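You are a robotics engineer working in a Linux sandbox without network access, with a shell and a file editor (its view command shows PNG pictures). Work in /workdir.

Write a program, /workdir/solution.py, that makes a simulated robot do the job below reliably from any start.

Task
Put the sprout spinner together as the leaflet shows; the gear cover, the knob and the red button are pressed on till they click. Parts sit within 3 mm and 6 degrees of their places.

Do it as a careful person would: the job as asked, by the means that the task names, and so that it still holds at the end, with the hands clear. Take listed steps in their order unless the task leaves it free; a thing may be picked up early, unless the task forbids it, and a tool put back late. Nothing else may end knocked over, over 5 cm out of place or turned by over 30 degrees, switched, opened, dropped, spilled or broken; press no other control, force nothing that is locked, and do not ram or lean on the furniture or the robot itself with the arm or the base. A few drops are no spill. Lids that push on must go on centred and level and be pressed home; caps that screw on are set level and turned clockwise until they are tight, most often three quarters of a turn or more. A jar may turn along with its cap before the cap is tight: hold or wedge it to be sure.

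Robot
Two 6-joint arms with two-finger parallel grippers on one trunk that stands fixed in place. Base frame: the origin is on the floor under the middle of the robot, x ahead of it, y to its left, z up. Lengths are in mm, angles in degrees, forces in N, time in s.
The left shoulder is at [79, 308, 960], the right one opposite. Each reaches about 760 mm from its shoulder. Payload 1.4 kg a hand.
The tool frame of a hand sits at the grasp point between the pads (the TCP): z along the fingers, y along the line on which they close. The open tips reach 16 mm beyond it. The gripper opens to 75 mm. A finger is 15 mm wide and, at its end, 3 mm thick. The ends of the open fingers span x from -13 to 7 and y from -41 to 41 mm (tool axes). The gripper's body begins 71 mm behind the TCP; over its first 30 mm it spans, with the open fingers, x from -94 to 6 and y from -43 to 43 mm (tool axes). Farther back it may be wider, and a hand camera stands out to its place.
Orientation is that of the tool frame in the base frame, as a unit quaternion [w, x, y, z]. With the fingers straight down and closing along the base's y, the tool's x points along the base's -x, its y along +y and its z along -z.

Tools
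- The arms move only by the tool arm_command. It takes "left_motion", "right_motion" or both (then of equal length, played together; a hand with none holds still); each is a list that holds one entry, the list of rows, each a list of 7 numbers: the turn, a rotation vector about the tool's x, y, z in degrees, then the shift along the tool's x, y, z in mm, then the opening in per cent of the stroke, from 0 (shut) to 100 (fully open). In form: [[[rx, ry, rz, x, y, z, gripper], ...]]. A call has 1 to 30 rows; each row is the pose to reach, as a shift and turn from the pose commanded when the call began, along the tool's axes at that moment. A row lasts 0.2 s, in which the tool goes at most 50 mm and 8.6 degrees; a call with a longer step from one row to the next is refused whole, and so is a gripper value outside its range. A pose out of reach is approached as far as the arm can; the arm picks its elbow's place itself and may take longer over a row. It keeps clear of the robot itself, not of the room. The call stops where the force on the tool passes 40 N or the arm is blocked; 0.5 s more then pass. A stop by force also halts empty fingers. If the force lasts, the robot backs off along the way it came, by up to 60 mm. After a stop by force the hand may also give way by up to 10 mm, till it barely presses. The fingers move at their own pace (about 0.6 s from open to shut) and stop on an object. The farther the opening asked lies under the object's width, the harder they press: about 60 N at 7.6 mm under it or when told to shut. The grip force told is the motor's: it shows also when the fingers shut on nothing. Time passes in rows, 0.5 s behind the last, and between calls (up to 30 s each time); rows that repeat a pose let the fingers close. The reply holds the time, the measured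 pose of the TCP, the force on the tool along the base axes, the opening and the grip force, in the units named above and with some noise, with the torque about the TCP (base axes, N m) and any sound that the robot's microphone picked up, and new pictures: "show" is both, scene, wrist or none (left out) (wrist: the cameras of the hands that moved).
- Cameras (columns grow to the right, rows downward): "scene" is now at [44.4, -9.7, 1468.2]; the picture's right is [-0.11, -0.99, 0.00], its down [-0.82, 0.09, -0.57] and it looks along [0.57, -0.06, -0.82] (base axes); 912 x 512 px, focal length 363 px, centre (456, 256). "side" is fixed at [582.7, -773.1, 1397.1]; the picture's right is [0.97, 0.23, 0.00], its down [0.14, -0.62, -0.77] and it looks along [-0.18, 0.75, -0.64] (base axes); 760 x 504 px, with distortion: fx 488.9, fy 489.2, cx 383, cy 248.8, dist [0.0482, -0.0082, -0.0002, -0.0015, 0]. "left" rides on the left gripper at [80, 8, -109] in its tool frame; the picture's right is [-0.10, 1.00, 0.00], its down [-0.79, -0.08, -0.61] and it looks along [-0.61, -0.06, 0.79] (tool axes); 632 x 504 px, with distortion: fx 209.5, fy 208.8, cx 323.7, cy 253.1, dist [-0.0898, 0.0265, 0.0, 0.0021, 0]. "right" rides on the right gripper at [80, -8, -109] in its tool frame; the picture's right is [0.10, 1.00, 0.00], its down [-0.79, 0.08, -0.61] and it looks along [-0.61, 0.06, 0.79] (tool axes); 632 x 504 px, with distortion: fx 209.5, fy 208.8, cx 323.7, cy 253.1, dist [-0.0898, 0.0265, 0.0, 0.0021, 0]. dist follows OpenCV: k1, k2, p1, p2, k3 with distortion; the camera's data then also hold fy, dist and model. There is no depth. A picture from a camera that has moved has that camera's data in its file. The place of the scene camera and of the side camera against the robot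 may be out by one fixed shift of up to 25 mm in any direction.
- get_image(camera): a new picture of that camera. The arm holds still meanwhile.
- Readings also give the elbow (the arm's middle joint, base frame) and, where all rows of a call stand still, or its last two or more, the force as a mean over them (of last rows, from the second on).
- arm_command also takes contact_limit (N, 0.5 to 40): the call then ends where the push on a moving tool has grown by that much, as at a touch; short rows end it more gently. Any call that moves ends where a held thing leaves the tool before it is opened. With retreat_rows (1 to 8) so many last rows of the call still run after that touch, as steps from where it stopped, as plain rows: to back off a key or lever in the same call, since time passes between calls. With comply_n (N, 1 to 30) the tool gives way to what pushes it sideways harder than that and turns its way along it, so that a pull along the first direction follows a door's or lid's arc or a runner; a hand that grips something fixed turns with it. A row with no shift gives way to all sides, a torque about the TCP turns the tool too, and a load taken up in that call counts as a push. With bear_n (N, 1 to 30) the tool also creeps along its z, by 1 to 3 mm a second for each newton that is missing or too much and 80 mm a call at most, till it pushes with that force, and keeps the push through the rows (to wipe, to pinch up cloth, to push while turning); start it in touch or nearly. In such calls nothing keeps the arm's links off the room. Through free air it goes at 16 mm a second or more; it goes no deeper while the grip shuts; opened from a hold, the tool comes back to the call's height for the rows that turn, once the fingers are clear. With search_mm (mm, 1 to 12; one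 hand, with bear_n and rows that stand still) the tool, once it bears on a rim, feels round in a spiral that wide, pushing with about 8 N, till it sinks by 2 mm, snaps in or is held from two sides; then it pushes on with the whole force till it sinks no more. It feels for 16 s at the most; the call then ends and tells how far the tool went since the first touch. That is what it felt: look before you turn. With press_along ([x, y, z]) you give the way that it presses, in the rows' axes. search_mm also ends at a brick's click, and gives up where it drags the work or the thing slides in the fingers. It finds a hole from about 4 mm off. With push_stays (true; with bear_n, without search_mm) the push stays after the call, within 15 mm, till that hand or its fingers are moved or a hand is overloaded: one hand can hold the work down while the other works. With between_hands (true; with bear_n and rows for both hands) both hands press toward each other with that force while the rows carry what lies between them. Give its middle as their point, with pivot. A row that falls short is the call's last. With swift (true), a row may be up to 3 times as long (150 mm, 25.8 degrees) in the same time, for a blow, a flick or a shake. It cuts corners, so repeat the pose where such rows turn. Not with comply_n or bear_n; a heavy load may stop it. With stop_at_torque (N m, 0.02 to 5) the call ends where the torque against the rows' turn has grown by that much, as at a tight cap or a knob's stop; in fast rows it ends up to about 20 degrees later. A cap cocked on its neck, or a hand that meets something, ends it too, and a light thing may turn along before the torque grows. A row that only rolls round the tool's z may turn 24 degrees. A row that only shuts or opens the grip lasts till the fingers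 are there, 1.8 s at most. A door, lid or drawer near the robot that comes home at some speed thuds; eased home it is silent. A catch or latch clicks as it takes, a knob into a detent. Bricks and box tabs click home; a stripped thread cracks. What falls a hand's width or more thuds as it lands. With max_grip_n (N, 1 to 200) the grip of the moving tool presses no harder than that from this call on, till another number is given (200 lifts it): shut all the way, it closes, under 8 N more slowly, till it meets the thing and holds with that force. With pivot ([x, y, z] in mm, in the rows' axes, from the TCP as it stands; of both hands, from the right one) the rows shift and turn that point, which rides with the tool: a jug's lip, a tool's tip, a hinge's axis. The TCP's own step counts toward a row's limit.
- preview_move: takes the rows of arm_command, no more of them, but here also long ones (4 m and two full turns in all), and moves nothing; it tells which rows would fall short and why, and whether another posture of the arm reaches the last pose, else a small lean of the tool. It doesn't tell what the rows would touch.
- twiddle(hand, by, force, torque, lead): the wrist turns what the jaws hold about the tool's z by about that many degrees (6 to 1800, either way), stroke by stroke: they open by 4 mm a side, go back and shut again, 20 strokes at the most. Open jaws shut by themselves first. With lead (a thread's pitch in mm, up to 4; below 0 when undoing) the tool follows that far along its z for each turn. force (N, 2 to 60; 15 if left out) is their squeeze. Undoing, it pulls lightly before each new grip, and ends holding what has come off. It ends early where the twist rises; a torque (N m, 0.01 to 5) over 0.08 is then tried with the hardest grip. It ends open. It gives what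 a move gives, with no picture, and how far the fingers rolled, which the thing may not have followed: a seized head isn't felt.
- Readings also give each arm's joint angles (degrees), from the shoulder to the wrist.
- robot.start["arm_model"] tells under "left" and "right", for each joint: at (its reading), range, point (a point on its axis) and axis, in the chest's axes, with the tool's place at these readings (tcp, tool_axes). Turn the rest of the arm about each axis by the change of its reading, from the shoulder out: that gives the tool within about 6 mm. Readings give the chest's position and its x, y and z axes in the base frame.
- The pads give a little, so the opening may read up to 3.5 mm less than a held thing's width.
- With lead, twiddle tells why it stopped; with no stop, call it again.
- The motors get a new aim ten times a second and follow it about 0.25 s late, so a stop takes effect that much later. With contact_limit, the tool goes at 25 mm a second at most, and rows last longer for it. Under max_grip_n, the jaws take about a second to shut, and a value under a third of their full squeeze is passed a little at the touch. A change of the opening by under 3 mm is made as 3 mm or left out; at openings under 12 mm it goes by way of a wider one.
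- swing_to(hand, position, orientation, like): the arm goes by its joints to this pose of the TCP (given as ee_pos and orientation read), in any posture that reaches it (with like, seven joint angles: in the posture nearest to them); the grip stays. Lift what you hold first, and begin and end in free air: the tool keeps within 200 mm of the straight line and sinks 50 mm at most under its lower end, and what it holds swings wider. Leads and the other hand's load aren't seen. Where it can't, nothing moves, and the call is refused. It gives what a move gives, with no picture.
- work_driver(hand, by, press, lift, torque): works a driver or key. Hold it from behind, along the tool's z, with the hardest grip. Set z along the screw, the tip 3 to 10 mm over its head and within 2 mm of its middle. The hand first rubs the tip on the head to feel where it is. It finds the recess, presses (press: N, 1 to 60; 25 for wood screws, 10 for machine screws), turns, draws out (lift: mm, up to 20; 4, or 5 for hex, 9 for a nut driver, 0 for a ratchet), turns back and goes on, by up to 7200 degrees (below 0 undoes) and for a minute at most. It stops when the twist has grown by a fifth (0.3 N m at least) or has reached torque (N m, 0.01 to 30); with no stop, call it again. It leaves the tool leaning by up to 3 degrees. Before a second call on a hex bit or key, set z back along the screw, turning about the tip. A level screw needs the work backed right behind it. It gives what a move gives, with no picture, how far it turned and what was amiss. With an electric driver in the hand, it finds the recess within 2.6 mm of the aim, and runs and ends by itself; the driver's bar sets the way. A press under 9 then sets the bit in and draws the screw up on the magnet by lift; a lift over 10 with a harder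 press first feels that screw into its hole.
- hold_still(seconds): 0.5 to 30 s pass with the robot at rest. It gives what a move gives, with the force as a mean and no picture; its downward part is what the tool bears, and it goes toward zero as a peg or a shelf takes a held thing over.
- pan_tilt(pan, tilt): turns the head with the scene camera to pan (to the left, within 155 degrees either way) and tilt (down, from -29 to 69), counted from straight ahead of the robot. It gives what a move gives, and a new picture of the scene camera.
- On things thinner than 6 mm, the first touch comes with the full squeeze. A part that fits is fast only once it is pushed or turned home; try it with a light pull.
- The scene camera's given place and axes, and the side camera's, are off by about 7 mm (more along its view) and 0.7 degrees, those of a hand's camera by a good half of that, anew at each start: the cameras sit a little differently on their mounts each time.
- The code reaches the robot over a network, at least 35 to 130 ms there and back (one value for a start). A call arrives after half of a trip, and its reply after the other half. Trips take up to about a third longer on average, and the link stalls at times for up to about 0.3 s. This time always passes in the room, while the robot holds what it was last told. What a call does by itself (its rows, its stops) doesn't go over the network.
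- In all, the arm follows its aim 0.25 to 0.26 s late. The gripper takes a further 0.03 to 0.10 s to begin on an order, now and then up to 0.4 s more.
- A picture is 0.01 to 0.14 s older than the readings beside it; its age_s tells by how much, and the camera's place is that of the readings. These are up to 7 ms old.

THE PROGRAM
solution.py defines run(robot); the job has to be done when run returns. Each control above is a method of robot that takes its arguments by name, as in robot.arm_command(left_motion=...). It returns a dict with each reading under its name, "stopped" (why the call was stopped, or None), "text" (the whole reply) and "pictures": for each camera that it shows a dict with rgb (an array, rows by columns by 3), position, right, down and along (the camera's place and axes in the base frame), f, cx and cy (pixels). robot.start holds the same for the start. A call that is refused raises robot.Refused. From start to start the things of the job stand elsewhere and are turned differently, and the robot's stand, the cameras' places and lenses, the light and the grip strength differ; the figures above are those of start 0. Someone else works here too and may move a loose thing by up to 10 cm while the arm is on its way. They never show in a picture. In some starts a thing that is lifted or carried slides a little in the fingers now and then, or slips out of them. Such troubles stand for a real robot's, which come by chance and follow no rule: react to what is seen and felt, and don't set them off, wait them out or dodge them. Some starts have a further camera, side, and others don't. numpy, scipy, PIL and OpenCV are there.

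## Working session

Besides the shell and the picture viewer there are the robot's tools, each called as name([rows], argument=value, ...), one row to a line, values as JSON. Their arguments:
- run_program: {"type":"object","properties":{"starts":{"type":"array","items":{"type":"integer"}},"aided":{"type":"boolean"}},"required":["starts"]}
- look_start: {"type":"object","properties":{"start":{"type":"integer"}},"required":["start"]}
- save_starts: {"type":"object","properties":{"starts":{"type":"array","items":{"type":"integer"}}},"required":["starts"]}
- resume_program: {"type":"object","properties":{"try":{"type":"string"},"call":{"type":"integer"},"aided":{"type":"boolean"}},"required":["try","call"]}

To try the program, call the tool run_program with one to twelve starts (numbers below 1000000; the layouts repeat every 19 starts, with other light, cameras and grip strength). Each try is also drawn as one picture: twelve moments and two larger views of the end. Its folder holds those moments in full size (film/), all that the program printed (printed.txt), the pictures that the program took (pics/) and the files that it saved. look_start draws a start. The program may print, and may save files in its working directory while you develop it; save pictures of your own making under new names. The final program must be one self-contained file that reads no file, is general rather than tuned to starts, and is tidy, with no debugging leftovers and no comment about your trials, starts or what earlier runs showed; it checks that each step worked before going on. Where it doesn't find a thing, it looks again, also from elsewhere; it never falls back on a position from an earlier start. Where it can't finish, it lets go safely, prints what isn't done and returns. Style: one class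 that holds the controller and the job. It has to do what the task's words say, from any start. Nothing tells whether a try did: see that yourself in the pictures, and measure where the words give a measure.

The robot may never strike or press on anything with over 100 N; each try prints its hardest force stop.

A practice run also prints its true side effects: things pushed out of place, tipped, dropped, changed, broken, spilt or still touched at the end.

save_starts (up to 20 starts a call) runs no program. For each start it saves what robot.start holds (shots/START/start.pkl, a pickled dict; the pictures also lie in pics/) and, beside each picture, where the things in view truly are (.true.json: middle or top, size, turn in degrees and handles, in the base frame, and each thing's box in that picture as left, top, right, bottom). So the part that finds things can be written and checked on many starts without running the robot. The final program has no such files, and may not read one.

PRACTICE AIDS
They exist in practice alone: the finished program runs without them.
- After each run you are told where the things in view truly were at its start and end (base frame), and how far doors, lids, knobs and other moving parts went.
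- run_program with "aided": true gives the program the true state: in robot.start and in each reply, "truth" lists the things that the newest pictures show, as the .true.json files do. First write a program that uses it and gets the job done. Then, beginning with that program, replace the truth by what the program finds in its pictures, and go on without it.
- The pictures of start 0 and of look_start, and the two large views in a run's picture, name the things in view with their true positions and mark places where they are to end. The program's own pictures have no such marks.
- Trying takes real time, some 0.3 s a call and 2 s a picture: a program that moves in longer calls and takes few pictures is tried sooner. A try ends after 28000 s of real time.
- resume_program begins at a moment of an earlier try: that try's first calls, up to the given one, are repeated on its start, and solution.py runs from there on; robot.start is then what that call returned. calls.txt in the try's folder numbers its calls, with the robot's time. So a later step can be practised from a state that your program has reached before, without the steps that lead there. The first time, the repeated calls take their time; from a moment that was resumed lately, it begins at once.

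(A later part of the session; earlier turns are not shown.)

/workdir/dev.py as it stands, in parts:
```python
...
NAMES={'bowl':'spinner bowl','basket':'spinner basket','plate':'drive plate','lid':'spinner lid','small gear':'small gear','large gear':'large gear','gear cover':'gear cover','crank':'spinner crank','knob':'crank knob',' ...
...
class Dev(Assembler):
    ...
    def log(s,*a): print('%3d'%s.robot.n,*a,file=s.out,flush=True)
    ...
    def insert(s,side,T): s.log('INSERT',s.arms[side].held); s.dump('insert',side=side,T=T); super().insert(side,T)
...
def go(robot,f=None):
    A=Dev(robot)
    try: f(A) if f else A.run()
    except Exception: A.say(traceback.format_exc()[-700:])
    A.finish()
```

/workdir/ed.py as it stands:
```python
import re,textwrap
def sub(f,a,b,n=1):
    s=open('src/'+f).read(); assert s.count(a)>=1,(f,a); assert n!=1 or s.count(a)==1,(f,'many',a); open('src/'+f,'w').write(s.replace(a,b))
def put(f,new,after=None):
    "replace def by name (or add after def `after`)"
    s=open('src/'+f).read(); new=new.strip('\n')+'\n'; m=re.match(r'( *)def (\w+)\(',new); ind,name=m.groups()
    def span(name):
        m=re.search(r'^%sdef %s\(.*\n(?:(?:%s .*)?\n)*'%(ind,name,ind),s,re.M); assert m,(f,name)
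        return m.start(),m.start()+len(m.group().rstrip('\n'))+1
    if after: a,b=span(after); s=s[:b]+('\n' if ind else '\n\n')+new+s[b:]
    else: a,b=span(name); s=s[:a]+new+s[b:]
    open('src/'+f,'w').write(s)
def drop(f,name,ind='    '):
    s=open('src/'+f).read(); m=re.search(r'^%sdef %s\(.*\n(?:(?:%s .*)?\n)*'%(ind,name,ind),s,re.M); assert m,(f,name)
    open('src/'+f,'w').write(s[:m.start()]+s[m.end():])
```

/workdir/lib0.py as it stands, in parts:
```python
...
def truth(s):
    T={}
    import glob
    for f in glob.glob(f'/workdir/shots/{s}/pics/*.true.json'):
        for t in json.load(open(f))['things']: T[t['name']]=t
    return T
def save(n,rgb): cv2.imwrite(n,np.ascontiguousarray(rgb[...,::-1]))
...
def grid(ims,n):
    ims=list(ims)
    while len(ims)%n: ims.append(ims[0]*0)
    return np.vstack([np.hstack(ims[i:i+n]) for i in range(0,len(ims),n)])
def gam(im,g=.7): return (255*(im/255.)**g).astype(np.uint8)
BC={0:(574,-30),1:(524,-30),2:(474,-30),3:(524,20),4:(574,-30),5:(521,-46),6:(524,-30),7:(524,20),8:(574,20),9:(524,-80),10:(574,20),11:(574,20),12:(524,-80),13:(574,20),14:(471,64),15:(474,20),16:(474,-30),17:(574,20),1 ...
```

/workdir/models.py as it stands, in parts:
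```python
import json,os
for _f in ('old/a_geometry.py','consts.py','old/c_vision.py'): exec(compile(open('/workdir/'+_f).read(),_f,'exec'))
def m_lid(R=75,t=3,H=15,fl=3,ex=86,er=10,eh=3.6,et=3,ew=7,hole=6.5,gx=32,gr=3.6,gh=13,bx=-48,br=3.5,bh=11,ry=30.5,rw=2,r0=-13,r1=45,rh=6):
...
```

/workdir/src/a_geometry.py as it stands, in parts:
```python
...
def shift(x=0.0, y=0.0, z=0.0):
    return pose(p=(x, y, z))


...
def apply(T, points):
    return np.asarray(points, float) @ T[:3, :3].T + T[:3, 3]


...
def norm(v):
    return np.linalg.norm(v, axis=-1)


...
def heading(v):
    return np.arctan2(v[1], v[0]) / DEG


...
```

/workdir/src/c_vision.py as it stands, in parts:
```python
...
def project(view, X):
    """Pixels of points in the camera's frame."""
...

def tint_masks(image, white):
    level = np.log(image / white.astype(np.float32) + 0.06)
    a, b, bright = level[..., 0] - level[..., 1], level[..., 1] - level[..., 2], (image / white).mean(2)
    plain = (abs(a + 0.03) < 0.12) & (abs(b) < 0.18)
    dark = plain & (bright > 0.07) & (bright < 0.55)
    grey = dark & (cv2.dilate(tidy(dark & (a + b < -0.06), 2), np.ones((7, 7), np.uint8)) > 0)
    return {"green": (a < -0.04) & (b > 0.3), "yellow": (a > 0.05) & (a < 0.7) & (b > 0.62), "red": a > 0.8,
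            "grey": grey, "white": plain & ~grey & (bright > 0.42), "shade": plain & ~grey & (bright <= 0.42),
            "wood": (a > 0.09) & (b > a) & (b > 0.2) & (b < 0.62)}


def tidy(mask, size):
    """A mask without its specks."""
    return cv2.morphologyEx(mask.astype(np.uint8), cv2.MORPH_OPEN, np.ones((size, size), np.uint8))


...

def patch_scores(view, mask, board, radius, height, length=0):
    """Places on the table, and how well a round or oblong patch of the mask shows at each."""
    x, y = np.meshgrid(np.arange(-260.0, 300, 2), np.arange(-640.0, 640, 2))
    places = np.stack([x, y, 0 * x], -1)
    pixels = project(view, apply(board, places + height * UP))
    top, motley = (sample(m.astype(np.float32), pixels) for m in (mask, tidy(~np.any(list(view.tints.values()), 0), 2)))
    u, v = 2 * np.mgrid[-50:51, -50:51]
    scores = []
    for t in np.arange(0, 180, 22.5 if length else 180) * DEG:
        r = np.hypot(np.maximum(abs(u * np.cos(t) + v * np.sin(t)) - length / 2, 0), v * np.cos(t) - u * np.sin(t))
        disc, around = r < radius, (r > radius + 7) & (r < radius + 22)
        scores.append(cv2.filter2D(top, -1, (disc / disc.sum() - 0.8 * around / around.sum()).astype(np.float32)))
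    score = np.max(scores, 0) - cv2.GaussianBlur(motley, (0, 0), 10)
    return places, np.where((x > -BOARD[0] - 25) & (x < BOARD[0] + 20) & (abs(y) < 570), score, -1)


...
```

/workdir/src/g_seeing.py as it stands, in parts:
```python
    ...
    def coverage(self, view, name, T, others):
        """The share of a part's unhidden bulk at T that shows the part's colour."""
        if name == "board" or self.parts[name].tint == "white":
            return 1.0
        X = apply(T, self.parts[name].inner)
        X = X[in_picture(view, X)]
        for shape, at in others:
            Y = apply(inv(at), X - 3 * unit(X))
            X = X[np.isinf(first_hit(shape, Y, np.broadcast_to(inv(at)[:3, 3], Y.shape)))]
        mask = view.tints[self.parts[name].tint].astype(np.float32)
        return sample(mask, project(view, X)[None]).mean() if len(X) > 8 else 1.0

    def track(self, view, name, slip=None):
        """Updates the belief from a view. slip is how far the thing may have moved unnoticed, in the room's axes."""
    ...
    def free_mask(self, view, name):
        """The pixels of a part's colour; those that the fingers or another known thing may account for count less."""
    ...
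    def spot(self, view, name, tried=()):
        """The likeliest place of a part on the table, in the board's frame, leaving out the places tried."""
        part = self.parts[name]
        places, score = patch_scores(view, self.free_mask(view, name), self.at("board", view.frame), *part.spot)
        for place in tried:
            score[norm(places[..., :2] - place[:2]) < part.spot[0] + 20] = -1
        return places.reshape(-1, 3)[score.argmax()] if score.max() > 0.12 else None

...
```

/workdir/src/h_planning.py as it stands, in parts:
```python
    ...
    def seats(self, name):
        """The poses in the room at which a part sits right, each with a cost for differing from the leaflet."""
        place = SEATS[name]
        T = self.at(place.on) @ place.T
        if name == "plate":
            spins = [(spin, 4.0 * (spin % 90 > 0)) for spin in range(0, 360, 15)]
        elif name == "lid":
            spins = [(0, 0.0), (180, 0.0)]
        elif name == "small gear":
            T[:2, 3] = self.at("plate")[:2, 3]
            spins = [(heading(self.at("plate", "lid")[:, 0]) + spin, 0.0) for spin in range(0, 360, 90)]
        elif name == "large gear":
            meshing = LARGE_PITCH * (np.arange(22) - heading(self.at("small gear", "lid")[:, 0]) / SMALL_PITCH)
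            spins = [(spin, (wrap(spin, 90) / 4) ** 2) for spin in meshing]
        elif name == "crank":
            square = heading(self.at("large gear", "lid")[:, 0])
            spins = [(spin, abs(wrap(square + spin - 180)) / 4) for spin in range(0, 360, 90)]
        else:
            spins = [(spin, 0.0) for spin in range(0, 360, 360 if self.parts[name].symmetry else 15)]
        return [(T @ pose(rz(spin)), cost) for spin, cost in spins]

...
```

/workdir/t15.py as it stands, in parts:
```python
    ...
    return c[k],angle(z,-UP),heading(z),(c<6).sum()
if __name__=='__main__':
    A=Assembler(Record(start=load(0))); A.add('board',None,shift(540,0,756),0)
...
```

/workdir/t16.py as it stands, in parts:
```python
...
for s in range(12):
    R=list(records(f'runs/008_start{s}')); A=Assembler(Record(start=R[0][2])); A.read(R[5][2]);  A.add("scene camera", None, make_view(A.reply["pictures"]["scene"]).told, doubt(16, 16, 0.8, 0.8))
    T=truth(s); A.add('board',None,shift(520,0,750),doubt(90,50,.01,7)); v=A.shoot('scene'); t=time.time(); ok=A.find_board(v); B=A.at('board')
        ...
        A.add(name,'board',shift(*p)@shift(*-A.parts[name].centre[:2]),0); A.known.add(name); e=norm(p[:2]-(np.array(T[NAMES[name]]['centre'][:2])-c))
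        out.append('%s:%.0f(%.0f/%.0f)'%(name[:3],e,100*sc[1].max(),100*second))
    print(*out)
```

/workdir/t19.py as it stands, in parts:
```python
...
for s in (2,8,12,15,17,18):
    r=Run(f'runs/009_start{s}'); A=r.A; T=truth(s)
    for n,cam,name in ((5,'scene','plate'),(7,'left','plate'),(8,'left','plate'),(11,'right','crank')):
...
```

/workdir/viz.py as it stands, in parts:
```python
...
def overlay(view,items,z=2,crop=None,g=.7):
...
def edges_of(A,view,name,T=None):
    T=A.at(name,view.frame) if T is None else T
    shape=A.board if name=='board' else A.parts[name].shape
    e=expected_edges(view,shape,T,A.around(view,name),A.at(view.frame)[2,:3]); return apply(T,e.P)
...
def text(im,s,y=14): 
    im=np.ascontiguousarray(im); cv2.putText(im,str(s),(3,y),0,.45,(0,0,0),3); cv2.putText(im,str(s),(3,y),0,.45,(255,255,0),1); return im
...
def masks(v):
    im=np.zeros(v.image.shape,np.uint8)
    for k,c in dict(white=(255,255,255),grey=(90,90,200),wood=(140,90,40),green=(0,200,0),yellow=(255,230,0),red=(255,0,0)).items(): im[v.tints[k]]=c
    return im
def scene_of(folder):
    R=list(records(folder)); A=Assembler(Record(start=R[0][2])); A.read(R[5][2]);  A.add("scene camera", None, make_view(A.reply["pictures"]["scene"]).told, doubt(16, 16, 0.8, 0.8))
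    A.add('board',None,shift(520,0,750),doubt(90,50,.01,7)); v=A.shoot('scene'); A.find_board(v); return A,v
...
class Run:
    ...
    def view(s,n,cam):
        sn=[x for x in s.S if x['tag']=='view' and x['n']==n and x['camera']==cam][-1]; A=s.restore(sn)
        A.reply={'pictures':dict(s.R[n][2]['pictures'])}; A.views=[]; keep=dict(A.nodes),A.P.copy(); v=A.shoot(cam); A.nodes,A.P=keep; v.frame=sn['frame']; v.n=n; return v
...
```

```bash
cd /workdir; cat > e1.py <<'EOF'
from ed import *
put('c_vision.py','''
def tint_masks(image, white):
    """The pixels of each colour. Grey plastic is bluer than a shadow, by a measure that the light on the wood gives."""
    level = np.log(image / white.astype(np.float32) + 0.06)
    a, b, bright = level[..., 0] - level[..., 1], level[..., 1] - level[..., 2], (image / white).mean(2)
    wood, plain = (a > 0.09) & (b > a) & (b > 0.2) & (b < 0.62), (abs(a + 0.02) < 0.13) & (abs(b) < 0.18)
    lit = wood & (bright > 0.4)
    warmth = np.clip(np.median((a + b)[lit]), 0.47, 0.6) if lit.sum() > 2000 else 0.55
    dark = plain & (bright > 0.07) & (bright < 0.55)
    grey = dark & (cv2.dilate(tidy(dark & (a + b < 1.4 * warmth - 0.75), 2), np.ones((7, 7), np.uint8)) > 0)
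    return {"green": (a < -0.04) & (b > 0.3), "yellow": (a > 0.05) & (a < 0.7) & (b > 0.62), "red": a > 0.8, "wood": wood,
            "grey": grey, "white": plain & ~grey & (bright > 0.42), "shade": plain & ~grey & (bright <= 0.42)}
''')
EOF
python e1.py; cat > t20.py <<'EOF'
from viz import *; from lib0 import *
ims=[]
for f in [f'runs/008_start{s}' for s in range(12)]+[f'runs/009_start{s}' for s in (12,15,17,18)]:
    s=int(f.split('start')[1]); A,v=scene_of(f); T=truth(s)
    out=[s]; c=np.array(BC[s])
    for name in sorted(A.parts,key=lambda n:-A.parts[n].spot[0]):
        sc=patch_scores(v,A.free_mask(v,name),A.at('board',v.frame),*A.parts[name].spot)
        p=A.spot(v,name)
        if p is None: out.append(name+':None'); continue
        second=sc[1][norm(sc[0]-p)>A.parts[name].spot[0]+40].max()
        A.add(name,'board',shift(*p)@shift(*-A.parts[name].centre[:2]),0); A.known.add(name); e=norm(p[:2]-(np.array(T[NAMES[name]]['centre'][:2])-c))
        if name in('plate','crank') or e>15: out.append('%s:%.0f(%.0f/%.0f)'%(name[:3],e,100*sc[1].max(),100*second))
    print(*out)
    if s>11: ims+=[gam(np.clip(v.image,0,255))[130:350,180:730],masks(v)[130:350,180:730]]
save('v/a.png',grid(ims,2))
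EOF
python t20.py
```

```text
0 pla:2(99/10) cra:4(77/9)
1 pla:4(98/13) cra:1(89/13)
2 pla:4(98/10) cra:1(79/52)
3 pla:4(99/10) lar:16(91/39) cra:2(82/56)
4 pla:4(92/10) cra:1(83/19)
5 lid:263(77/75) bow:268(62/46) pla:2(99/19) cra:2(77/75)
6 pla:9(91/9) cra:1(86/13)
7 pla:4(99/18) cra:3(71/51)
8 pla:3(98/10) cra:1(90/11)
9 pla:4(98/10) cra:3(79/9)
10 pla:5(98/11) cra:2(81/15)
11 pla:4(98/9) cra:3(75/32)
12 pla:7(90/15) cra:10(83/33)
15 pla:11(54/8) cra:1(79/7)
17 pla:4(85/7) cra:12(51/44)
18 lid:241(79/78) bow:236(61/47) pla:6(97/29) cra:3(76/72)
```

View /workdir/v/a.png

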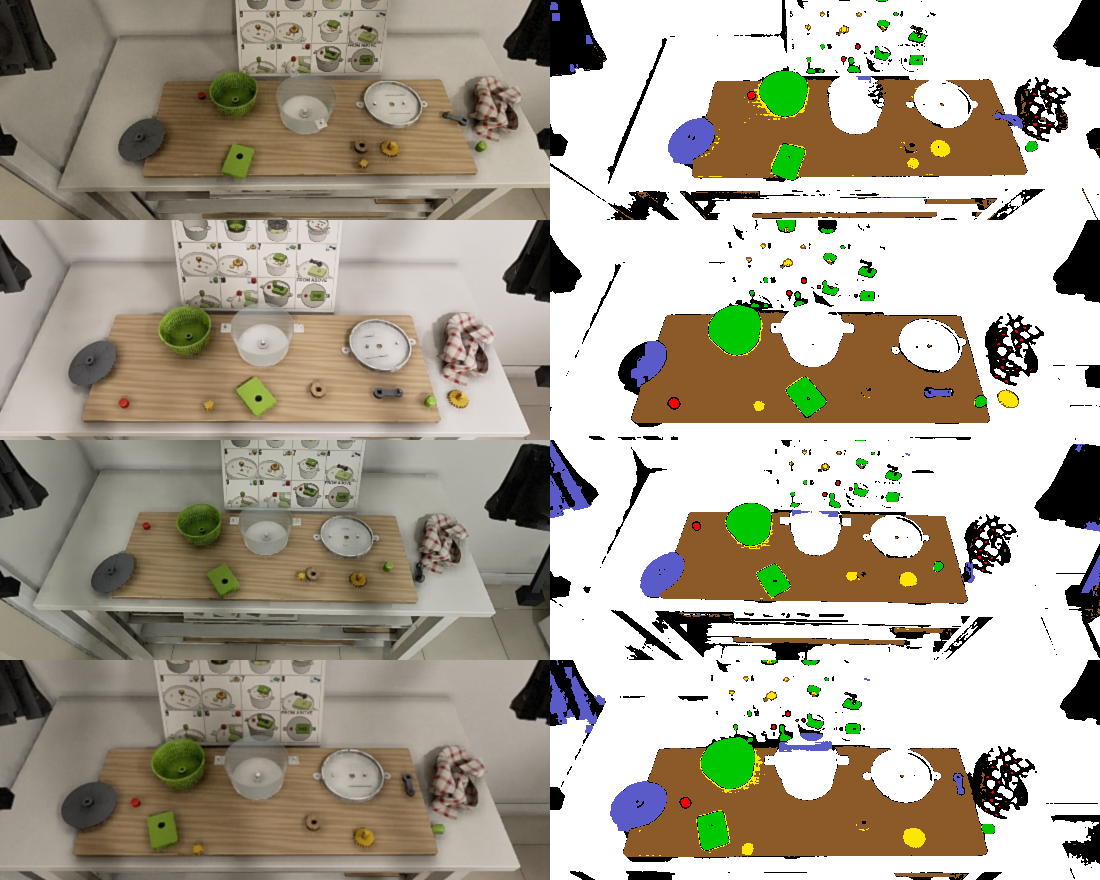

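```bash
cd /workdir; cat > e1.py <<'EOF'
from ed import *
sub('c_vision.py','''def patch_scores(view, mask, board, radius, height, length=0):''','''def patch_scores(view, mask, board, on_board, radius, height, length=0):''')
sub('c_vision.py','''    u, v = 2 * np.mgrid''','''    if on_board:
        top *= (abs(x) < BOARD[0] - 6) & (abs(y) < BOARD[1] - 6)
    u, v = 2 * np.mgrid''')
sub('g_seeing.py','''self.at("board", view.frame), *part.spot)''','''self.at("board", view.frame),
                                     part.tint == "white", *part.spot)''')
sub('g_seeing.py','''        mask = view.tints[self.parts[name].tint].astype(np.float32)
''','''        tint = self.parts[name].tint
        mask = (view.tints[tint] | view.tints["shade"] & (tint == "grey")).astype(np.float32)
''')
sub('h_planning.py','''spins = [(0, 0.0), (180, 0.0)]''','''spins = [(spin, 3 * (1 - np.cos((heading(T[:, 0]) + spin + 20) * DEG))) for spin in (0, 180)]''')
EOF
python e1.py; sed -i "s/v.frame),\*A.parts/v.frame),A.parts[name].tint=='white',*A.parts/; s/name in('plate','crank')/name in('lid','bowl')/" t20.py; python t20.py; cat > solution.py <<'EOF'
import sys; sys.path.insert(0,'/workdir')
import dev
def run(robot): dev.go(robot)
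EOF
```

```text
0 lid:7(87/73) bow:3(68/44)
1 lid:7(87/76) bow:2(67/27)
2 lid:7(89/77) bow:3(67/26)
3 lid:6(86/79) bow:2(67/30) lar:16(91/39)
4 lid:7(83/70) bow:4(68/36)
5 lid:6(89/79) bow:2(67/27)
6 lid:7(87/75) bow:2(67/27)
7 lid:6(86/78) bow:2(68/29)
8 lid:8(83/75) bow:4(68/31)
9 lid:7(85/75) bow:2(67/32)
10 lid:8(83/65) bow:2(67/49)
11 lid:7(85/77) bow:2(67/29)
12 lid:7(85/71) bow:1(73/37)
15 lid:7(92/74) bow:2(66/28)
17 lid:6(86/82) bow:0(68/26)
18 lid:4(83/80) bow:3(67/26)
```

run_program(starts=[2,7])

```text
start 2: the program ran to its end; ended at 464 s after 167 calls; force stops 0; side effects: none; picture: runs/010_start2/film.png
truly, at the start (base frame, mm): spinner bowl middle [524.0, -30.0, 799.0], turned -90.0 degrees; spinner basket middle [544.0, 160.0, 783.0], turned -90.0 degrees; drive plate middle [525.0, 348.0, 765.0], turned -128.0 degrees; spinner lid middle [529.0, -265.0, 763.0], turned -90.0 degrees; small gear middle [358.0, 123.0, 766.0], turned -57.0 degrees; large gear middle [403.0, -244.0, 771.0], turned -14.0 degrees; spinner crank middle [354.0, -347.0, 767.0], turned 171.0 degrees; gear cover middle [388.0, -27.0, 763.0], turned 9.0 degrees; crank knob middle [480.0, -407.0, 769.0], turned 13.0 degrees; brake button middle [390.0, 300.0, 763.0], turned -23.0 degrees; spinner board middle [474.0, -30.0, 755.0], turned -90.0 degrees
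truly, at the end (base frame, mm): spinner bowl middle [391.0, -47.0, 799.0], turned -89.0 degrees; spinner basket middle [391.0, -48.0, 790.0], turned 145.0 degrees; drive plate middle [391.0, -48.0, 820.0], turned -98.0 degrees; spinner lid middle [392.0, -47.0, 839.0], turned -89.0 degrees; small gear middle [385.0, 61.0, 764.0], turned -59.0 degrees; large gear middle [403.0, -244.0, 771.0], turned -14.0 degrees; spinner crank middle [354.0, -347.0, 767.0], turned 171.0 degrees; gear cover middle [411.0, 188.0, 763.0], turned -104.0 degrees; crank knob middle [480.0, -407.0, 769.0], turned 13.0 degrees; brake button middle [390.0, 300.0, 763.0], turned -23.0 degrees; door lever middle [189.0, 622.0, 1021.0], turned to -0.0 degrees (shut 0.0, open 40.0); checked napkin middle [520.0, -542.0, 761.0], its own corners [[527.0, -497.0, 741.0], [417.0, -520.0, 742.0], [545.0, -550.0, 780.0], [609.0, -596.0, 741.0]], 27% lying open
truly, parts that move: door lever turns from 0 (shut) to 40 (open) degrees: -0 at the start, -0 to -0 on the way, -0 at the end
164 the fingers did not close on the small gear
164 not done: the small gear
placed 3 calls 167

start 7: the program ran to its end; ended at 361 s after 131 calls; force stops 0; side effects: none; picture: runs/010_start7/film.png
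truly, at the start (base frame, mm): spinner bowl middle [574.0, 20.0, 799.0], turned -90.0 degrees; spinner basket middle [570.0, 208.0, 783.0], turned -6.0 degrees; drive plate middle [478.0, 383.0, 765.0], turned 23.0 degrees; spinner lid middle [579.0, -215.0, 763.0], turned -90.0 degrees; small gear middle [376.0, -219.0, 766.0], turned 60.0 degrees; large gear middle [439.0, -180.0, 771.0], turned -90.0 degrees; spinner crank middle [464.0, -256.0, 767.0], turned 60.0 degrees; gear cover middle [414.0, 8.0, 763.0], turned 12.0 degrees; crank knob middle [479.0, -319.0, 769.0], turned 94.0 degrees; brake button middle [604.0, 385.0, 763.0], turned 179.0 degrees; door lever middle [239.0, 672.0, 1021.0], turned to -0.0 degrees (shut 0.0, open 40.0); door middle [-50.0, 672.0, 999.0], turned to 0.0 degrees (shut 0.0, open 100.0); checked napkin middle [570.0, -492.0, 761.0], its own corners [[577.0, -447.0, 741.0], [467.0, -470.0, 742.0], [595.0, -500.0, 780.0], [659.0, -546.0, 741.0]], 27% lying open
truly, at the end (base frame, mm): spinner bowl middle [442.0, -10.0, 799.0], turned -90.0 degrees; spinner basket middle [442.0, -10.0, 790.0], turned -126.0 degrees; drive plate middle [478.0, 383.0, 765.0], turned 23.0 degrees; spinner lid middle [579.0, -215.0, 763.0], turned -90.0 degrees; small gear middle [376.0, -219.0, 766.0], turned 60.0 degrees; large gear middle [439.0, -180.0, 771.0], turned -90.0 degrees; spinner crank middle [464.0, -256.0, 767.0], turned 60.0 degrees; gear cover middle [414.0, 164.0, 763.0], turned -90.0 degrees; crank knob middle [479.0, -319.0, 769.0], turned 94.0 degrees; brake button middle [604.0, 385.0, 763.0], turned 179.0 degrees; door lever middle [239.0, 672.0, 1021.0], turned to -0.0 degrees (shut 0.0, open 40.0); checked napkin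 middle [570.0, -492.0, 761.0], its own corners [[577.0, -447.0, 741.0], [467.0, -470.0, 742.0], [595.0, -500.0, 780.0], [659.0, -546.0, 741.0]], 27% lying open
truly, parts that move: door lever turns from 0 (shut) to 40 (open) degrees: -0 at the start, -0 to -0 on the way, -0 at the end; door turns from 0 (shut) to 100 (open) degrees: 0 at the start, 0 to 0 on the way, 0 at the end
55 the fingers met something on their way to the basket
128 the basket does not go onto its seat
128 not done: the basket
placed 0 calls 131
```

```bash
cd /workdir; grep -v "track" runs/010_start2/log.txt | sed -n '28,400p' | cut -c1-190
```

```text
 12 board right True (480.1 -29.4 753.9 y-0.1 t0.0) [-0.45  0.37  0.1  -1.14 -0.78  1.09]
 12    spin lid [ -92  -96 -100  -88] [0.15 0.14 0.13 0.12]
 12    spin lid [ -96  -92 -100 -104] [0.14 0.14 0.13 0.12]
 12 IDENT lid True (534.6 -263.6 754.7 y-90.1 t0.0) trials ['0.93/0.74 t0', '0.93/0.74 t0'] 3.6s
 12    spin bowl [-90 -86  86 -82] [0.18 0.14 0.14 0.12]
 12    spin bowl [-90 -86  86 -82] [0.18 0.14 0.14 0.12]
 12 IDENT bowl True (530.5 -28.4 754.6 y-89.7 t0.1) trials ['0.62/0.50 t0', '0.62/0.50 t0'] 2.3s
 12 IDENT crank True (381.0 -347.8 754.2 y170.2 t0.0) trials ['0.43/0.35 t5', '0.50/0.70 t174', '0.87/0.71 t0', '0.26/0.41 t49', '0.25/0.31 t52', '0.15/0.21 t84', '0.19/0.43 t67'] 1.1s
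 15    spin bowl [ -2   2 -10  -6] [0.2  0.15 0.09 0.09]
 15    spin bowl [-90  86 -86 -82] [0.24 0.11 0.11 0.09]
 15 IDENT bowl True (530.7 -29.6 756.2 y-90.0 t0.0) trials ['0.72/0.57 t0', '0.72/0.58 t0'] 1.4s
 17    spin gear cover [  0 180] [0.41 0.  ]
 17 IDENT gear cover True (394.9 -25.7 754.6 y9.2 t0.4) trials ['0.72/0.64 t2', '0.66/0.59 t4', '0.28/0.31 t178', '0.58/0.52 t2', '0.16/0.23 t170'] 0.7s
 17 PLAN gear cover left cost 0.8 pitch 20/20 yaw 9/-105 w 58.0 to (418.4 188.1 754.9 y-105.0 t0.0) 0.1s
 17 TAKE gear cover
 21    settle 2 miss 0.38 dz 1.3 lag [-0.14  0.58  0.04 -0.09 -0.24 -0.54]
 23    lower 16.5 behind -1.8 F [0.7 1.2 1.4]  -> 
 24    grip 0 w 56.9 f 53.8
 24    load gear cover [-4.03 -0.32  0.    1.27 -0.03  0.8 ] w 56.9
 25    load gear cover [-3.88 -0.35  0.11  0.88  0.37  0.87] w 56.9
 26    load gear cover [-2.48 -0.32 -0.32  1.14 -1.02  0.35] w 56.9
 27    settle 1 miss 1.91 dz -2.2 lag [-0.21  0.21  0.06 -0.24 -0.19 -0.37]
 28    lower 6.3 behind 1.8 F [-0.2  0.6  0.3] (-474.4 -118.4 1.4 y-14.8 t0.6) -> (-473.3 -118.5 -3.0 y-14.8 t0.7) sd [1.3 2.4 1.6 0.7 0.6 0.6]
 29    grip 65.9 w 65.9 f 0.0
 30 PLAN bowl right cost 0.0 pitch 13/13 yaw -60/-60 w 3.0 to (400.1 -46.0 756.1 y-90.0 t0.0) 0.3s
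 30 TAKE bowl
 35    settle 3 miss 0.31 dz 0.1 lag [-0.18  0.34  0.25 -0.09 -0.37 -0.22]
 37    lower 15.0 behind 0.9 F [-0.5 -0.6  1. ]  -> 
 38    grip 0 w 3.1 f 54.3
 38    load bowl [-7.5  -0.08 -1.56 -1.83  0.44  6.63] w 3.1
 39    load bowl [-7.83 -0.35 -0.88 -1.23  0.38  6.95] w 3.1
 40    load bowl [-7.94 -0.54 -0.61 -0.96  0.36  7.01] w 3.1
 42    settle 2 miss 1.26 dz -0.7 lag [-0.25 -0.19 -0.01 -1.09 -1.19 -0.35]
 43    lower 7.2 behind 0.3 F [-0.4  0.9  0.4]  -> 
 44    grip 14 w 14.0 f 0.0
 47    spin bowl [ 2 -2  6 -6] [0.23 0.16 0.11 0.1 ]
 47    spin bowl [-90 -86  86  82] [0.26 0.16 0.11 0.1 ]
 47 IDENT bowl True (398.2 -45.5 754.2 y-89.2 t0.1) trials ['0.78/0.63 t0', '0.78/0.63 t0'] 1.4s
 47 FIT basket
 50 IDENT basket True (551.6 161.8 754.0 y1.2 t0.2) trials ['0.66/0.53 t1', '0.66/0.53 t1'] 0.4s
 50 PLAN basket left cost 0.4 pitch 20/20 yaw 46/-89 w 18.4 to (398.0 -45.6 761.2 y-134.1 t0.1) 0.1s
 50 TAKE basket
 53    settle 2 miss 0.74 dz 0.6 lag [-0.16  0.3  -0.13 -0.01 -0.12 -0.25]
 55    lower 15.5 behind 1.8 F [0.7 0.8 1. ]  -> 
 56    grip 0 w 16.0 f 54.0
 56    load basket [-0.6   0.26  0.88 -0.31 -0.21  0.22] w 16.0
 57    load basket [-0.77  0.22  0.79 -0.41 -0.3   0.33] w 16.0
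 57 INSERT basket
 59    load basket [-0.6   0.15  0.56 -0.34 -0.13  0.38] w 16.0
 60    settle 1 miss 0.16 dz -0.3 lag [-0.12  0.25 -0.11 -0.04 -0.03 -0.27]
 61    load basket [-0.5   0.15  0.43 -0.3  -0.08  0.34] w 16.0
 62    lower 8.7 behind 1.1 F [-0.6  0.2  0.4] (0.0 -0.3 15.0 y-45.0 t0.2) -> (-0.8 -0.5 7.4 y-44.9 t0.3) sd [0.4 0.3 0.4 0.2 0.2 2.7]
 63    lower 9.9 behind 3.2 F [ 1.  -0.2  2.7] (-0.8 -0.5 7.4 y-44.9 t0.3) -> (-0.7 -0.4 0.7 y-44.9 t0.4) sd [0.4 0.3 0.5 0.2 0.2 2.7]
 65    grip 25.0 w 25.0 f 0.0
 67 SEATED basket True (0.1 -0.1 -0.0 y-45.0 t0.1) bowl (397.8 -46.1 754.3 y-89.2 t0.1)
 67 FIT plate
 69    spin plate [15 20  5  0] [0.43 0.43 0.43 0.43]
 69 IDENT plate True (530.8 351.8 754.3 y-28.3 t0.0) trials ['0.89/0.72 t0', '0.84/0.68 t0', '0.40/0.49 t179'] 0.6s
 69 PLAN plate left cost 0.1 pitch 20/20 yaw -28/1 w 22.0 to (397.9 -46.1 810.0 y0.8 t0.1) 0.2s
 69 TAKE plate
 72    settle 2 miss 0.13 dz -0.5 lag [-0.36  0.49 -0.28  0.13 -0.44 -0.27]
 74    lower 14.3 behind -1.0 F [-0.8  0.7  0.5]  -> 
 75    grip 0 w 20.3 f 53.7
 75    load plate [-1.28  0.1  -0.86  0.01 -0.52  0.37] w 20.3
 76    load plate [-1.35  0.07 -0.82  0.07 -0.54  0.49] w 20.3
 76 INSERT plate
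 78    load plate [-1.43  0.06 -0.75  0.15 -0.54  0.73] w 20.3
 83    settle 5 miss 0.29 dz -0.4 lag [-0.16  0.02 -0.08 -0.15 -0.22 -0.3 ]
 84    load plate [-1.44  0.05 -0.72  0.18 -0.54  0.82] w 20.3
 85    lower 8.5 behind 2.2 F [ 0.5  0.3 -1.1] (-0.1 0.2 8.9 y89.8 t0.2) -> (0.5 -0.1 2.6 y89.9 t0.3) sd [0.3 0.4 0.4 0.2 0.2 1.7]
 90    settle 4 miss 0.18 dz 0.6 lag [-0.25  0.27 -0.3  -0.06 -0.53 -0.26]
 91    load plate [-1.44  0.05 -0.7   0.22 -0.54  0.89] w 20.3
 92    lower 9.5 behind 2.2 F [ 0.2 -0.4  0.9] (0.4 -0.1 9.9 y89.9 t0.3) -> (0.8 -0.1 2.6 y90.0 t0.4) sd [0.3 0.4 0.4 0.2 0.2 1.7]
 98    settle 5 miss 0.23 dz -0.2 lag [-0.13  0.22 -0.54  0.15 -0.26 -0.3 ]
 99    load plate [-1.45  0.05 -0.69  0.26 -0.54  1.01] w 20.3
100    lower 8.7 behind 2.7 F [-0.5  0.1 -0.9] (-0.2 0.1 9.1 y89.8 t0.2) -> (0.5 0.1 3.1 y89.9 t0.6) sd [0.3 0.4 0.4 0.2 0.2 1.6]
104    settle 3 miss 0.18 dz -0.5 lag [-0.22  0.46 -0.73  0.31 -0.34 -0.34]
105    load plate [-1.45  0.04 -0.67  0.29 -0.54  1.08] w 20.3
106    lower 8.7 behind 2.9 F [0.3 0.  0.1] (0.1 0.4 9.1 y89.9 t0.2) -> (0.0 1.0 3.3 y90.0 t0.4) sd [0.3 0.4 0.3 0.2 0.2 1.5]
108    settle 1 miss 0.22 dz 0.5 lag [-0.2   0.31 -0.33 -0.13 -0.34 -0.39]
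109    load plate [-1.46  0.03 -0.66  0.32 -0.53  1.2 ] w 20.3
110    lower 9.5 behind 0.1 F [-3.7  5.3 -2. ] (-0.1 -0.1 9.9 y89.9 t0.1) -> (-0.8 0.4 0.5 y90.0 t0.1) sd [0.3 0.4 0.4 0.2 0.2 1.4]
111    lower 3.0 behind 2.0 F [ 1.1 -0.1  2. ] (-0.8 0.4 0.5 y90.0 t0.1) -> (0.8 0.3 -0.5 y90.0 t0.1) sd [0.3 0.4 0.4 0.2 0.2 1.4]
113    grip 29.3 w 29.2 f 0.1
115 SEATED plate True (0.2 -0.2 -0.1 y89.7 t0.1) bowl (398.0 -45.8 754.9 y-89.4 t0.2)
115 FIT lid
118    spin lid [   0 -180    4   -4] [0.23 0.15 0.13 0.13]
118    spin lid [-88 -92 -84  92] [0.2  0.19 0.12 0.12]
118 IDENT lid True (536.0 -264.4 754.9 y-90.2 t0.0) trials ['0.89/0.72 t0', '0.89/0.72 t0'] 2.3s
118 PLAN lid right cost 2.1 pitch 20/20 yaw -15/-14 w 3.0 to (398.3 -45.7 830.9 y-89.4 t0.2) 0.2s
118 TAKE lid
122    settle 3 miss 0.46 dz 0.0 lag [-0.08  0.23  0.35 -0.15 -0.08 -0.2 ]
124    lower 14.7 behind 1.4 F [0.6 0.  0.1]  -> 
125    grip 0 w 1.2 f 54.7
125    load lid [ 4.16 -0.19 -0.46 -0.97 -0.15 -2.92] w 1.2
126    load lid [ 4.33 -0.37 -0.4  -0.57 -0.16 -2.85] w 1.2
126 INSERT lid
127    load lid [ 4.43 -0.44 -0.17 -0.34 -0.13 -2.85] w 1.2
131    settle 4 miss 0.44 dz -1.3 lag [-0.12 -0.14 -0.03 -0.38 -0.45 -0.05]
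132    load lid [ 4.48 -0.47 -0.02 -0.22 -0.12 -2.83] w 1.2
133    lower 7.6 behind 3.4 F [-0.8  0.4  1.4] (-0.3 0.0 13.6 y0.1 t0.3) -> (0.6 -1.0 9.4 y0.1 t0.4) sd [0.3 0.4 0.4 0.2 0.2 0.3]
136    settle 2 miss 0.35 dz 0.8 lag [ 0.01 -0.04 -0.25 -0.27 -0.23 -0.04]
137    load lid [ 4.51 -0.49  0.06 -0.15 -0.12 -2.82] w 1.2
141    settle 4 miss 0.40 dz -0.5 lag [-0.07  0.02 -0.04 -0.56 -0.52 -0.15]
142    load lid [ 4.53 -0.5   0.12 -0.1  -0.12 -2.82] w 1.2
143    lower 8.6 behind 3.8 F [-0.7  0.3  1.5] (0.4 -0.3 14.6 y-0.0 t0.1) -> (0.6 -1.2 9.9 y0.1 t0.1) sd [0.3 0.4 0.4 0.2 0.2 0.4]
148    settle 4 miss 0.32 dz 0.3 lag [-0.07 -0.19  0.42 -0.88 -0.38  0.  ]
149    load lid [ 4.54 -0.51  0.15 -0.07 -0.12 -2.82] w 1.2
150    lower 9.3 behind 0.1 F [ 0.2 -0.1 -0.7] (-0.1 -0.3 15.3 y0.2 t0.2) -> (0.5 -1.8 5.9 y0.2 t0.3) sd [0.3 0.5 0.4 0.2 0.2 0.4]
151    lower 8.4 behind 3.4 F [-0.3  0.3  3. ] (0.5 -1.8 5.9 y0.2 t0.3) -> (0.9 -1.6 0.9 y0.3 t0.2) sd [0.4 0.5 0.5 0.2 0.2 0.4]
153    grip 14 w 14.0 f 0.1
155 SEATED lid True (0.1 -0.1 0.0 y0.1 t0.1) bowl (397.6 -46.0 755.1 y-89.0 t0.2)
155 FIT small gear
158    spin small gear [-72.  36. -36.  72.] [0.2  0.17 0.15 0.15]
158 IDENT small gear True (364.7 124.4 754.1 y-54.7 t0.0) trials ['0.57/0.46 t1', '0.13/0.23 t145', '0.17/0.23 t54', '0.20/0.24 t50', '0.22/0.27 t133', '0.55/0.45 t4', '0.23/0.28 t128'] 0.8s
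158 PLAN small gear left cost 0.2 pitch 20/20 yaw -55/1 w 22.8 to (397.7 -46.6 820.0 y0.6 t0.3) 0.1s
158 TAKE small gear
161    settle 2 miss 0.83 dz -0.2 lag [-0.22  0.39  0.08 -0.23 -0.38 -0.3 ]
163    lower 14.8 behind -0.1 F [-0.6  0.2  0.1]  -> 
164    grip 0 w 0.0 f 41.8
164 >>> the fingers did not close on the small gear
164 >>> not done: the small gear
165    grip 12.0 w 12.1 f 0.1
167 END {'basket': '(397.3 -46.5 761.3 y-134.2 t0.2)', 'plate': '(397.7 -46.7 809.9 y0.6 t0.3)', 'large gear': '(408.6 -242.4 754.1 y0.0 t0.0)', 'knob': '(486.6 -408.3 754.1 y0.0 t0.0)', 'bu
```

View /workdir/runs/010_start2/film.png

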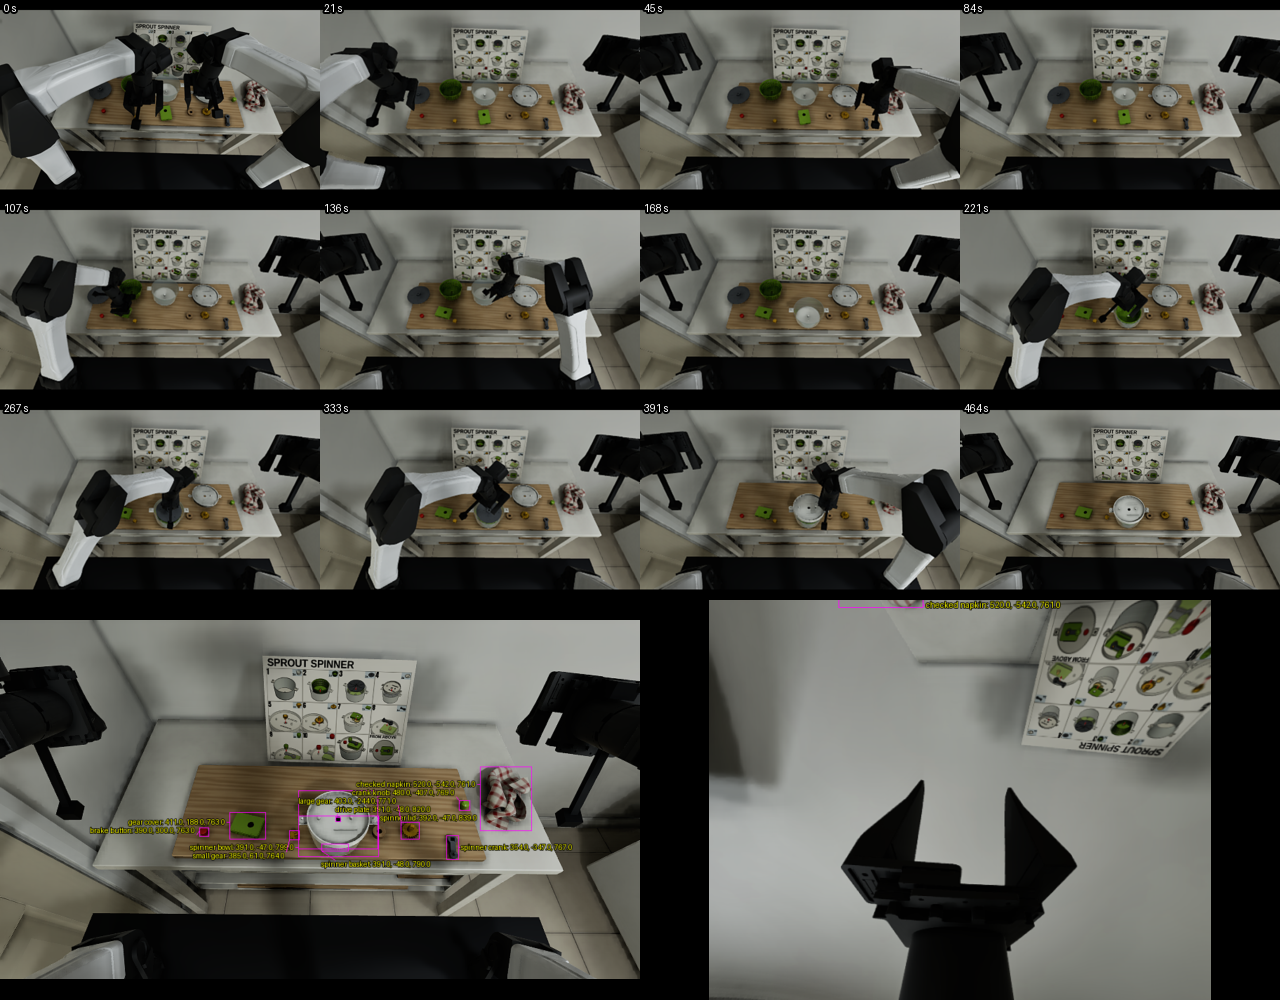

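```bash
cd /workdir; sed -n '/TAKE small/,$p' runs/010_start2/log.txt | cut -c1-200 | head -16; grep -v "track" runs/010_start7/log.txt | sed -n '/TAKE basket/,$p' | cut -c1-170 | grep -v "load" | head -60
cat > pv.py <<'EOF'
"pv.py RUN START name n1 n2 ... : views with overlay around a part (belief just after the call)"
from viz import *
def after(r,n):
    c=[x for x in r.S if x['n']>n]; return c[0] if c else r.S[-1]
def pics(folder,name,ns,size=320,m=1.6,raw=False,names=None):
    r=Run(folder); ims=[]
    for n in ns:
        for sn in [x for x in r.S if x['tag']=='view' and x['n']==n]:
            v=r.view(n,sn['camera']); A=r.A
            for k in ['board']+([name] if name in A.known else []): A.track(v,k)
            T=A.at(name,v.frame); p=A.parts[name]; c=apply(T,p.centre); u=project(v,c); R=int(np.clip(m*p.radius*v.focal[0]/c[2],14,250))
            items=[] if raw else [(edges_of(A,v,k),(255,0,255) if k==name else (0,255,255)) for k in [name]+[k for k in (names or []) if k in A.known]]
            im=cv2.resize(overlay(v,items,size/(2*R),(int(u[0])-R,int(u[1])-R,int(u[0])+R,int(u[1])+R)),(size,size))
            ims.append(text(im[::-1,::-1] if v.hand else im,'%d %s'%(n,v.side)))
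    return ims
if __name__=='__main__':
    a=sys.argv; o=dict(x.split('=') for x in a[4:] if '=' in x)
    ims=pics(f'runs/{a[1]}_start{a[2]}',a[3].replace('_',' '),[int(x) for x in a[4:] if '=' not in x],int(o.get('size',320)),float(o.get('m',1.6)),'raw' in o,o.get('with','').replace('_',' ').split(','))
    save('v/a.png',grid(ims,min(len(ims),int(o.get('c',4)))))
EOF
python pv.py 010 2 small_gear 157 158 159 162 m=6
```

```text
158 TAKE small gear
159      track left board OK q0.76 c1.00 s1 d[-0.8 -0.6 -0.2 -0.  -0.1  0. ]
159      track left gear cover OK q0.64 c0.99 s4 d[ 0.5  0.3  1.7 -0.2  0.2 -0.2]
159      track left bowl NO -
159      track left small gear OK q0.60 c0.91 s1 d[ 0.  -0.3  0.2 -0.  -0.9  0.8] | q0.61 c0.91 s2 d[ 0.  -0.2 -0.6  0.5 -1.4  1.1]
161    settle 2 miss 0.83 dz -0.2 lag [-0.22  0.39  0.08 -0.23 -0.38 -0.3 ]
162      track left small gear NO q0.00 c0.00 s0 d[-0. -0.  0. -0.  0. -0.]
163    lower 14.8 behind -0.1 F [-0.6  0.2  0.1]  -> 
164    grip 0 w 0.0 f 41.8
164 >>> the fingers did not close on the small gear
164 >>> not done: the small gear
165    grip 12.0 w 12.1 f 0.1
167 END {'basket': '(397.3 -46.5 761.3 y-134.2 t0.2)', 'plate': '(397.7 -46.7 809.9 y0.6 t0.3)', 'large gear': '(408.6 -242.4 754.1 y0.0 t0.0)', 'knob': '(486.6 -408.3 754.1 y0.0 t0.0)', 'button': '(3
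 50 TAKE basket
 53    settle 2 miss 0.43 dz -0.8 lag [-0.12  0.05  0.09 -0.11  0.01 -0.03]
 55    lower 14.0 behind 3.5 F [-0.2  1.   1. ]  -> 
 55 >>> the fingers met something on their way to the basket
 57 IDENT basket True (562.4 213.5 754.5 y0.4 t0.1) trials ['0.64/0.51 t0', '0.64/0.51 t0'] 0.3s
 57 PLAN basket left cost 0.4 pitch 20/20 yaw 45/-75 w 18.4 to (434.7 -6.2 761.7 y-120.2 t0.1) 0.0s
 57 TAKE basket
 59    settle 1 miss 0.09 dz 1.7 lag [-0.18  0.29  0.01 -0.18 -0.17 -0.15]
 61    lower 16.3 behind 0.7 F [-0.4 -0.3  1.6]  -> 
 62    grip 0 w 16.3 f 58.0
 63 INSERT basket
 70    settle 5 miss 0.24 dz -0.4 lag [-0.11  0.2  -0.35  0.13 -0.01 -0.09]
 72    lower 8.6 behind 3.4 F [-3.4  2.6  1.3] (-0.2 -0.0 14.9 y-29.7 t0.3) -> (-0.8 0.3 9.7 y-29.6 t0.6) sd [0.5 0.3 0.5 0.3 0.3 3.5]
 75    settle 2 miss 0.23 dz 0.1 lag [-0.2   0.02 -0.42  0.07 -0.3  -0.25]
 81    settle 5 miss 0.48 dz -1.4 lag [-0.12  0.17 -0.37  0.26 -0.27 -0.2 ]
 86    settle 4 miss 0.22 dz 0.8 lag [-0.08  0.14 -0.28 -0.07  0.11 -0.02]
 88    lower 9.8 behind 4.7 F [-0.5  0.9  0.9] (-0.0 0.3 16.1 y-29.9 t0.3) -> (0.8 0.6 11.0 y-29.8 t0.3) sd [0.3 0.2 0.4 0.2 0.2 3.5]
 94    settle 5 miss 0.37 dz 0.2 lag [-0.13  0.16 -0.02 -0.14  0.12 -0.12]
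101    settle 6 miss 0.64 dz -1.3 lag [-0.3   0.02 -0.28  0.21 -0.23 -0.11]
105    settle 3 miss 0.32 dz 0.3 lag [-0.16  0.13  0.   -0.24  0.01 -0.01]
107    lower 9.3 behind 3.4 F [-0.9  0.3  1.4] (0.1 -0.4 15.6 y-29.9 t0.2) -> (-0.5 -0.3 9.7 y-29.8 t0.3) sd [0.3 0.3 0.3 0.2 0.1 3.4]
112    settle 4 miss 0.31 dz 0.5 lag [-0.13  0.28 -0.23  0.09  0.06 -0.02]
116    settle 3 miss 0.23 dz 0.2 lag [-0.14  0.02  0.18 -0.46 -0.27 -0.13]
118    lower 9.1 behind 3.6 F [-2.6  2.   1.3] (0.1 -0.5 15.4 y-30.0 t0.4) -> (-0.1 0.1 9.9 y-30.0 t0.3) sd [0.3 0.3 0.3 0.1 0.1 3.4]
125    settle 6 miss 0.25 dz 1.1 lag [-0.25  0.2  -0.08 -0.16 -0.43 -0.35]
127    lower 10.2 behind 3.7 F [-0.1  0.   0.4] (0.3 0.0 16.5 y-30.1 t0.2) -> (-0.1 0.0 10.0 y-29.9 t0.2) sd [0.4 0.3 0.3 0.1 0.1 3.4]
128 >>> the basket does not go onto its seat
128 >>> not done: the basket
129    grip 28.0 w 28.1 f 0.0
131 END {'bowl': '(434.9 -6.1 754.4 y-90.3 t0.2)', 'plate': '(472.1 388.5 754.5 y-47.3 t0.1)', 'crank': '(448.2 -271.0 754.4 y60.2 t0.0)', 'small gear': '(369.8 -217.2 75
```

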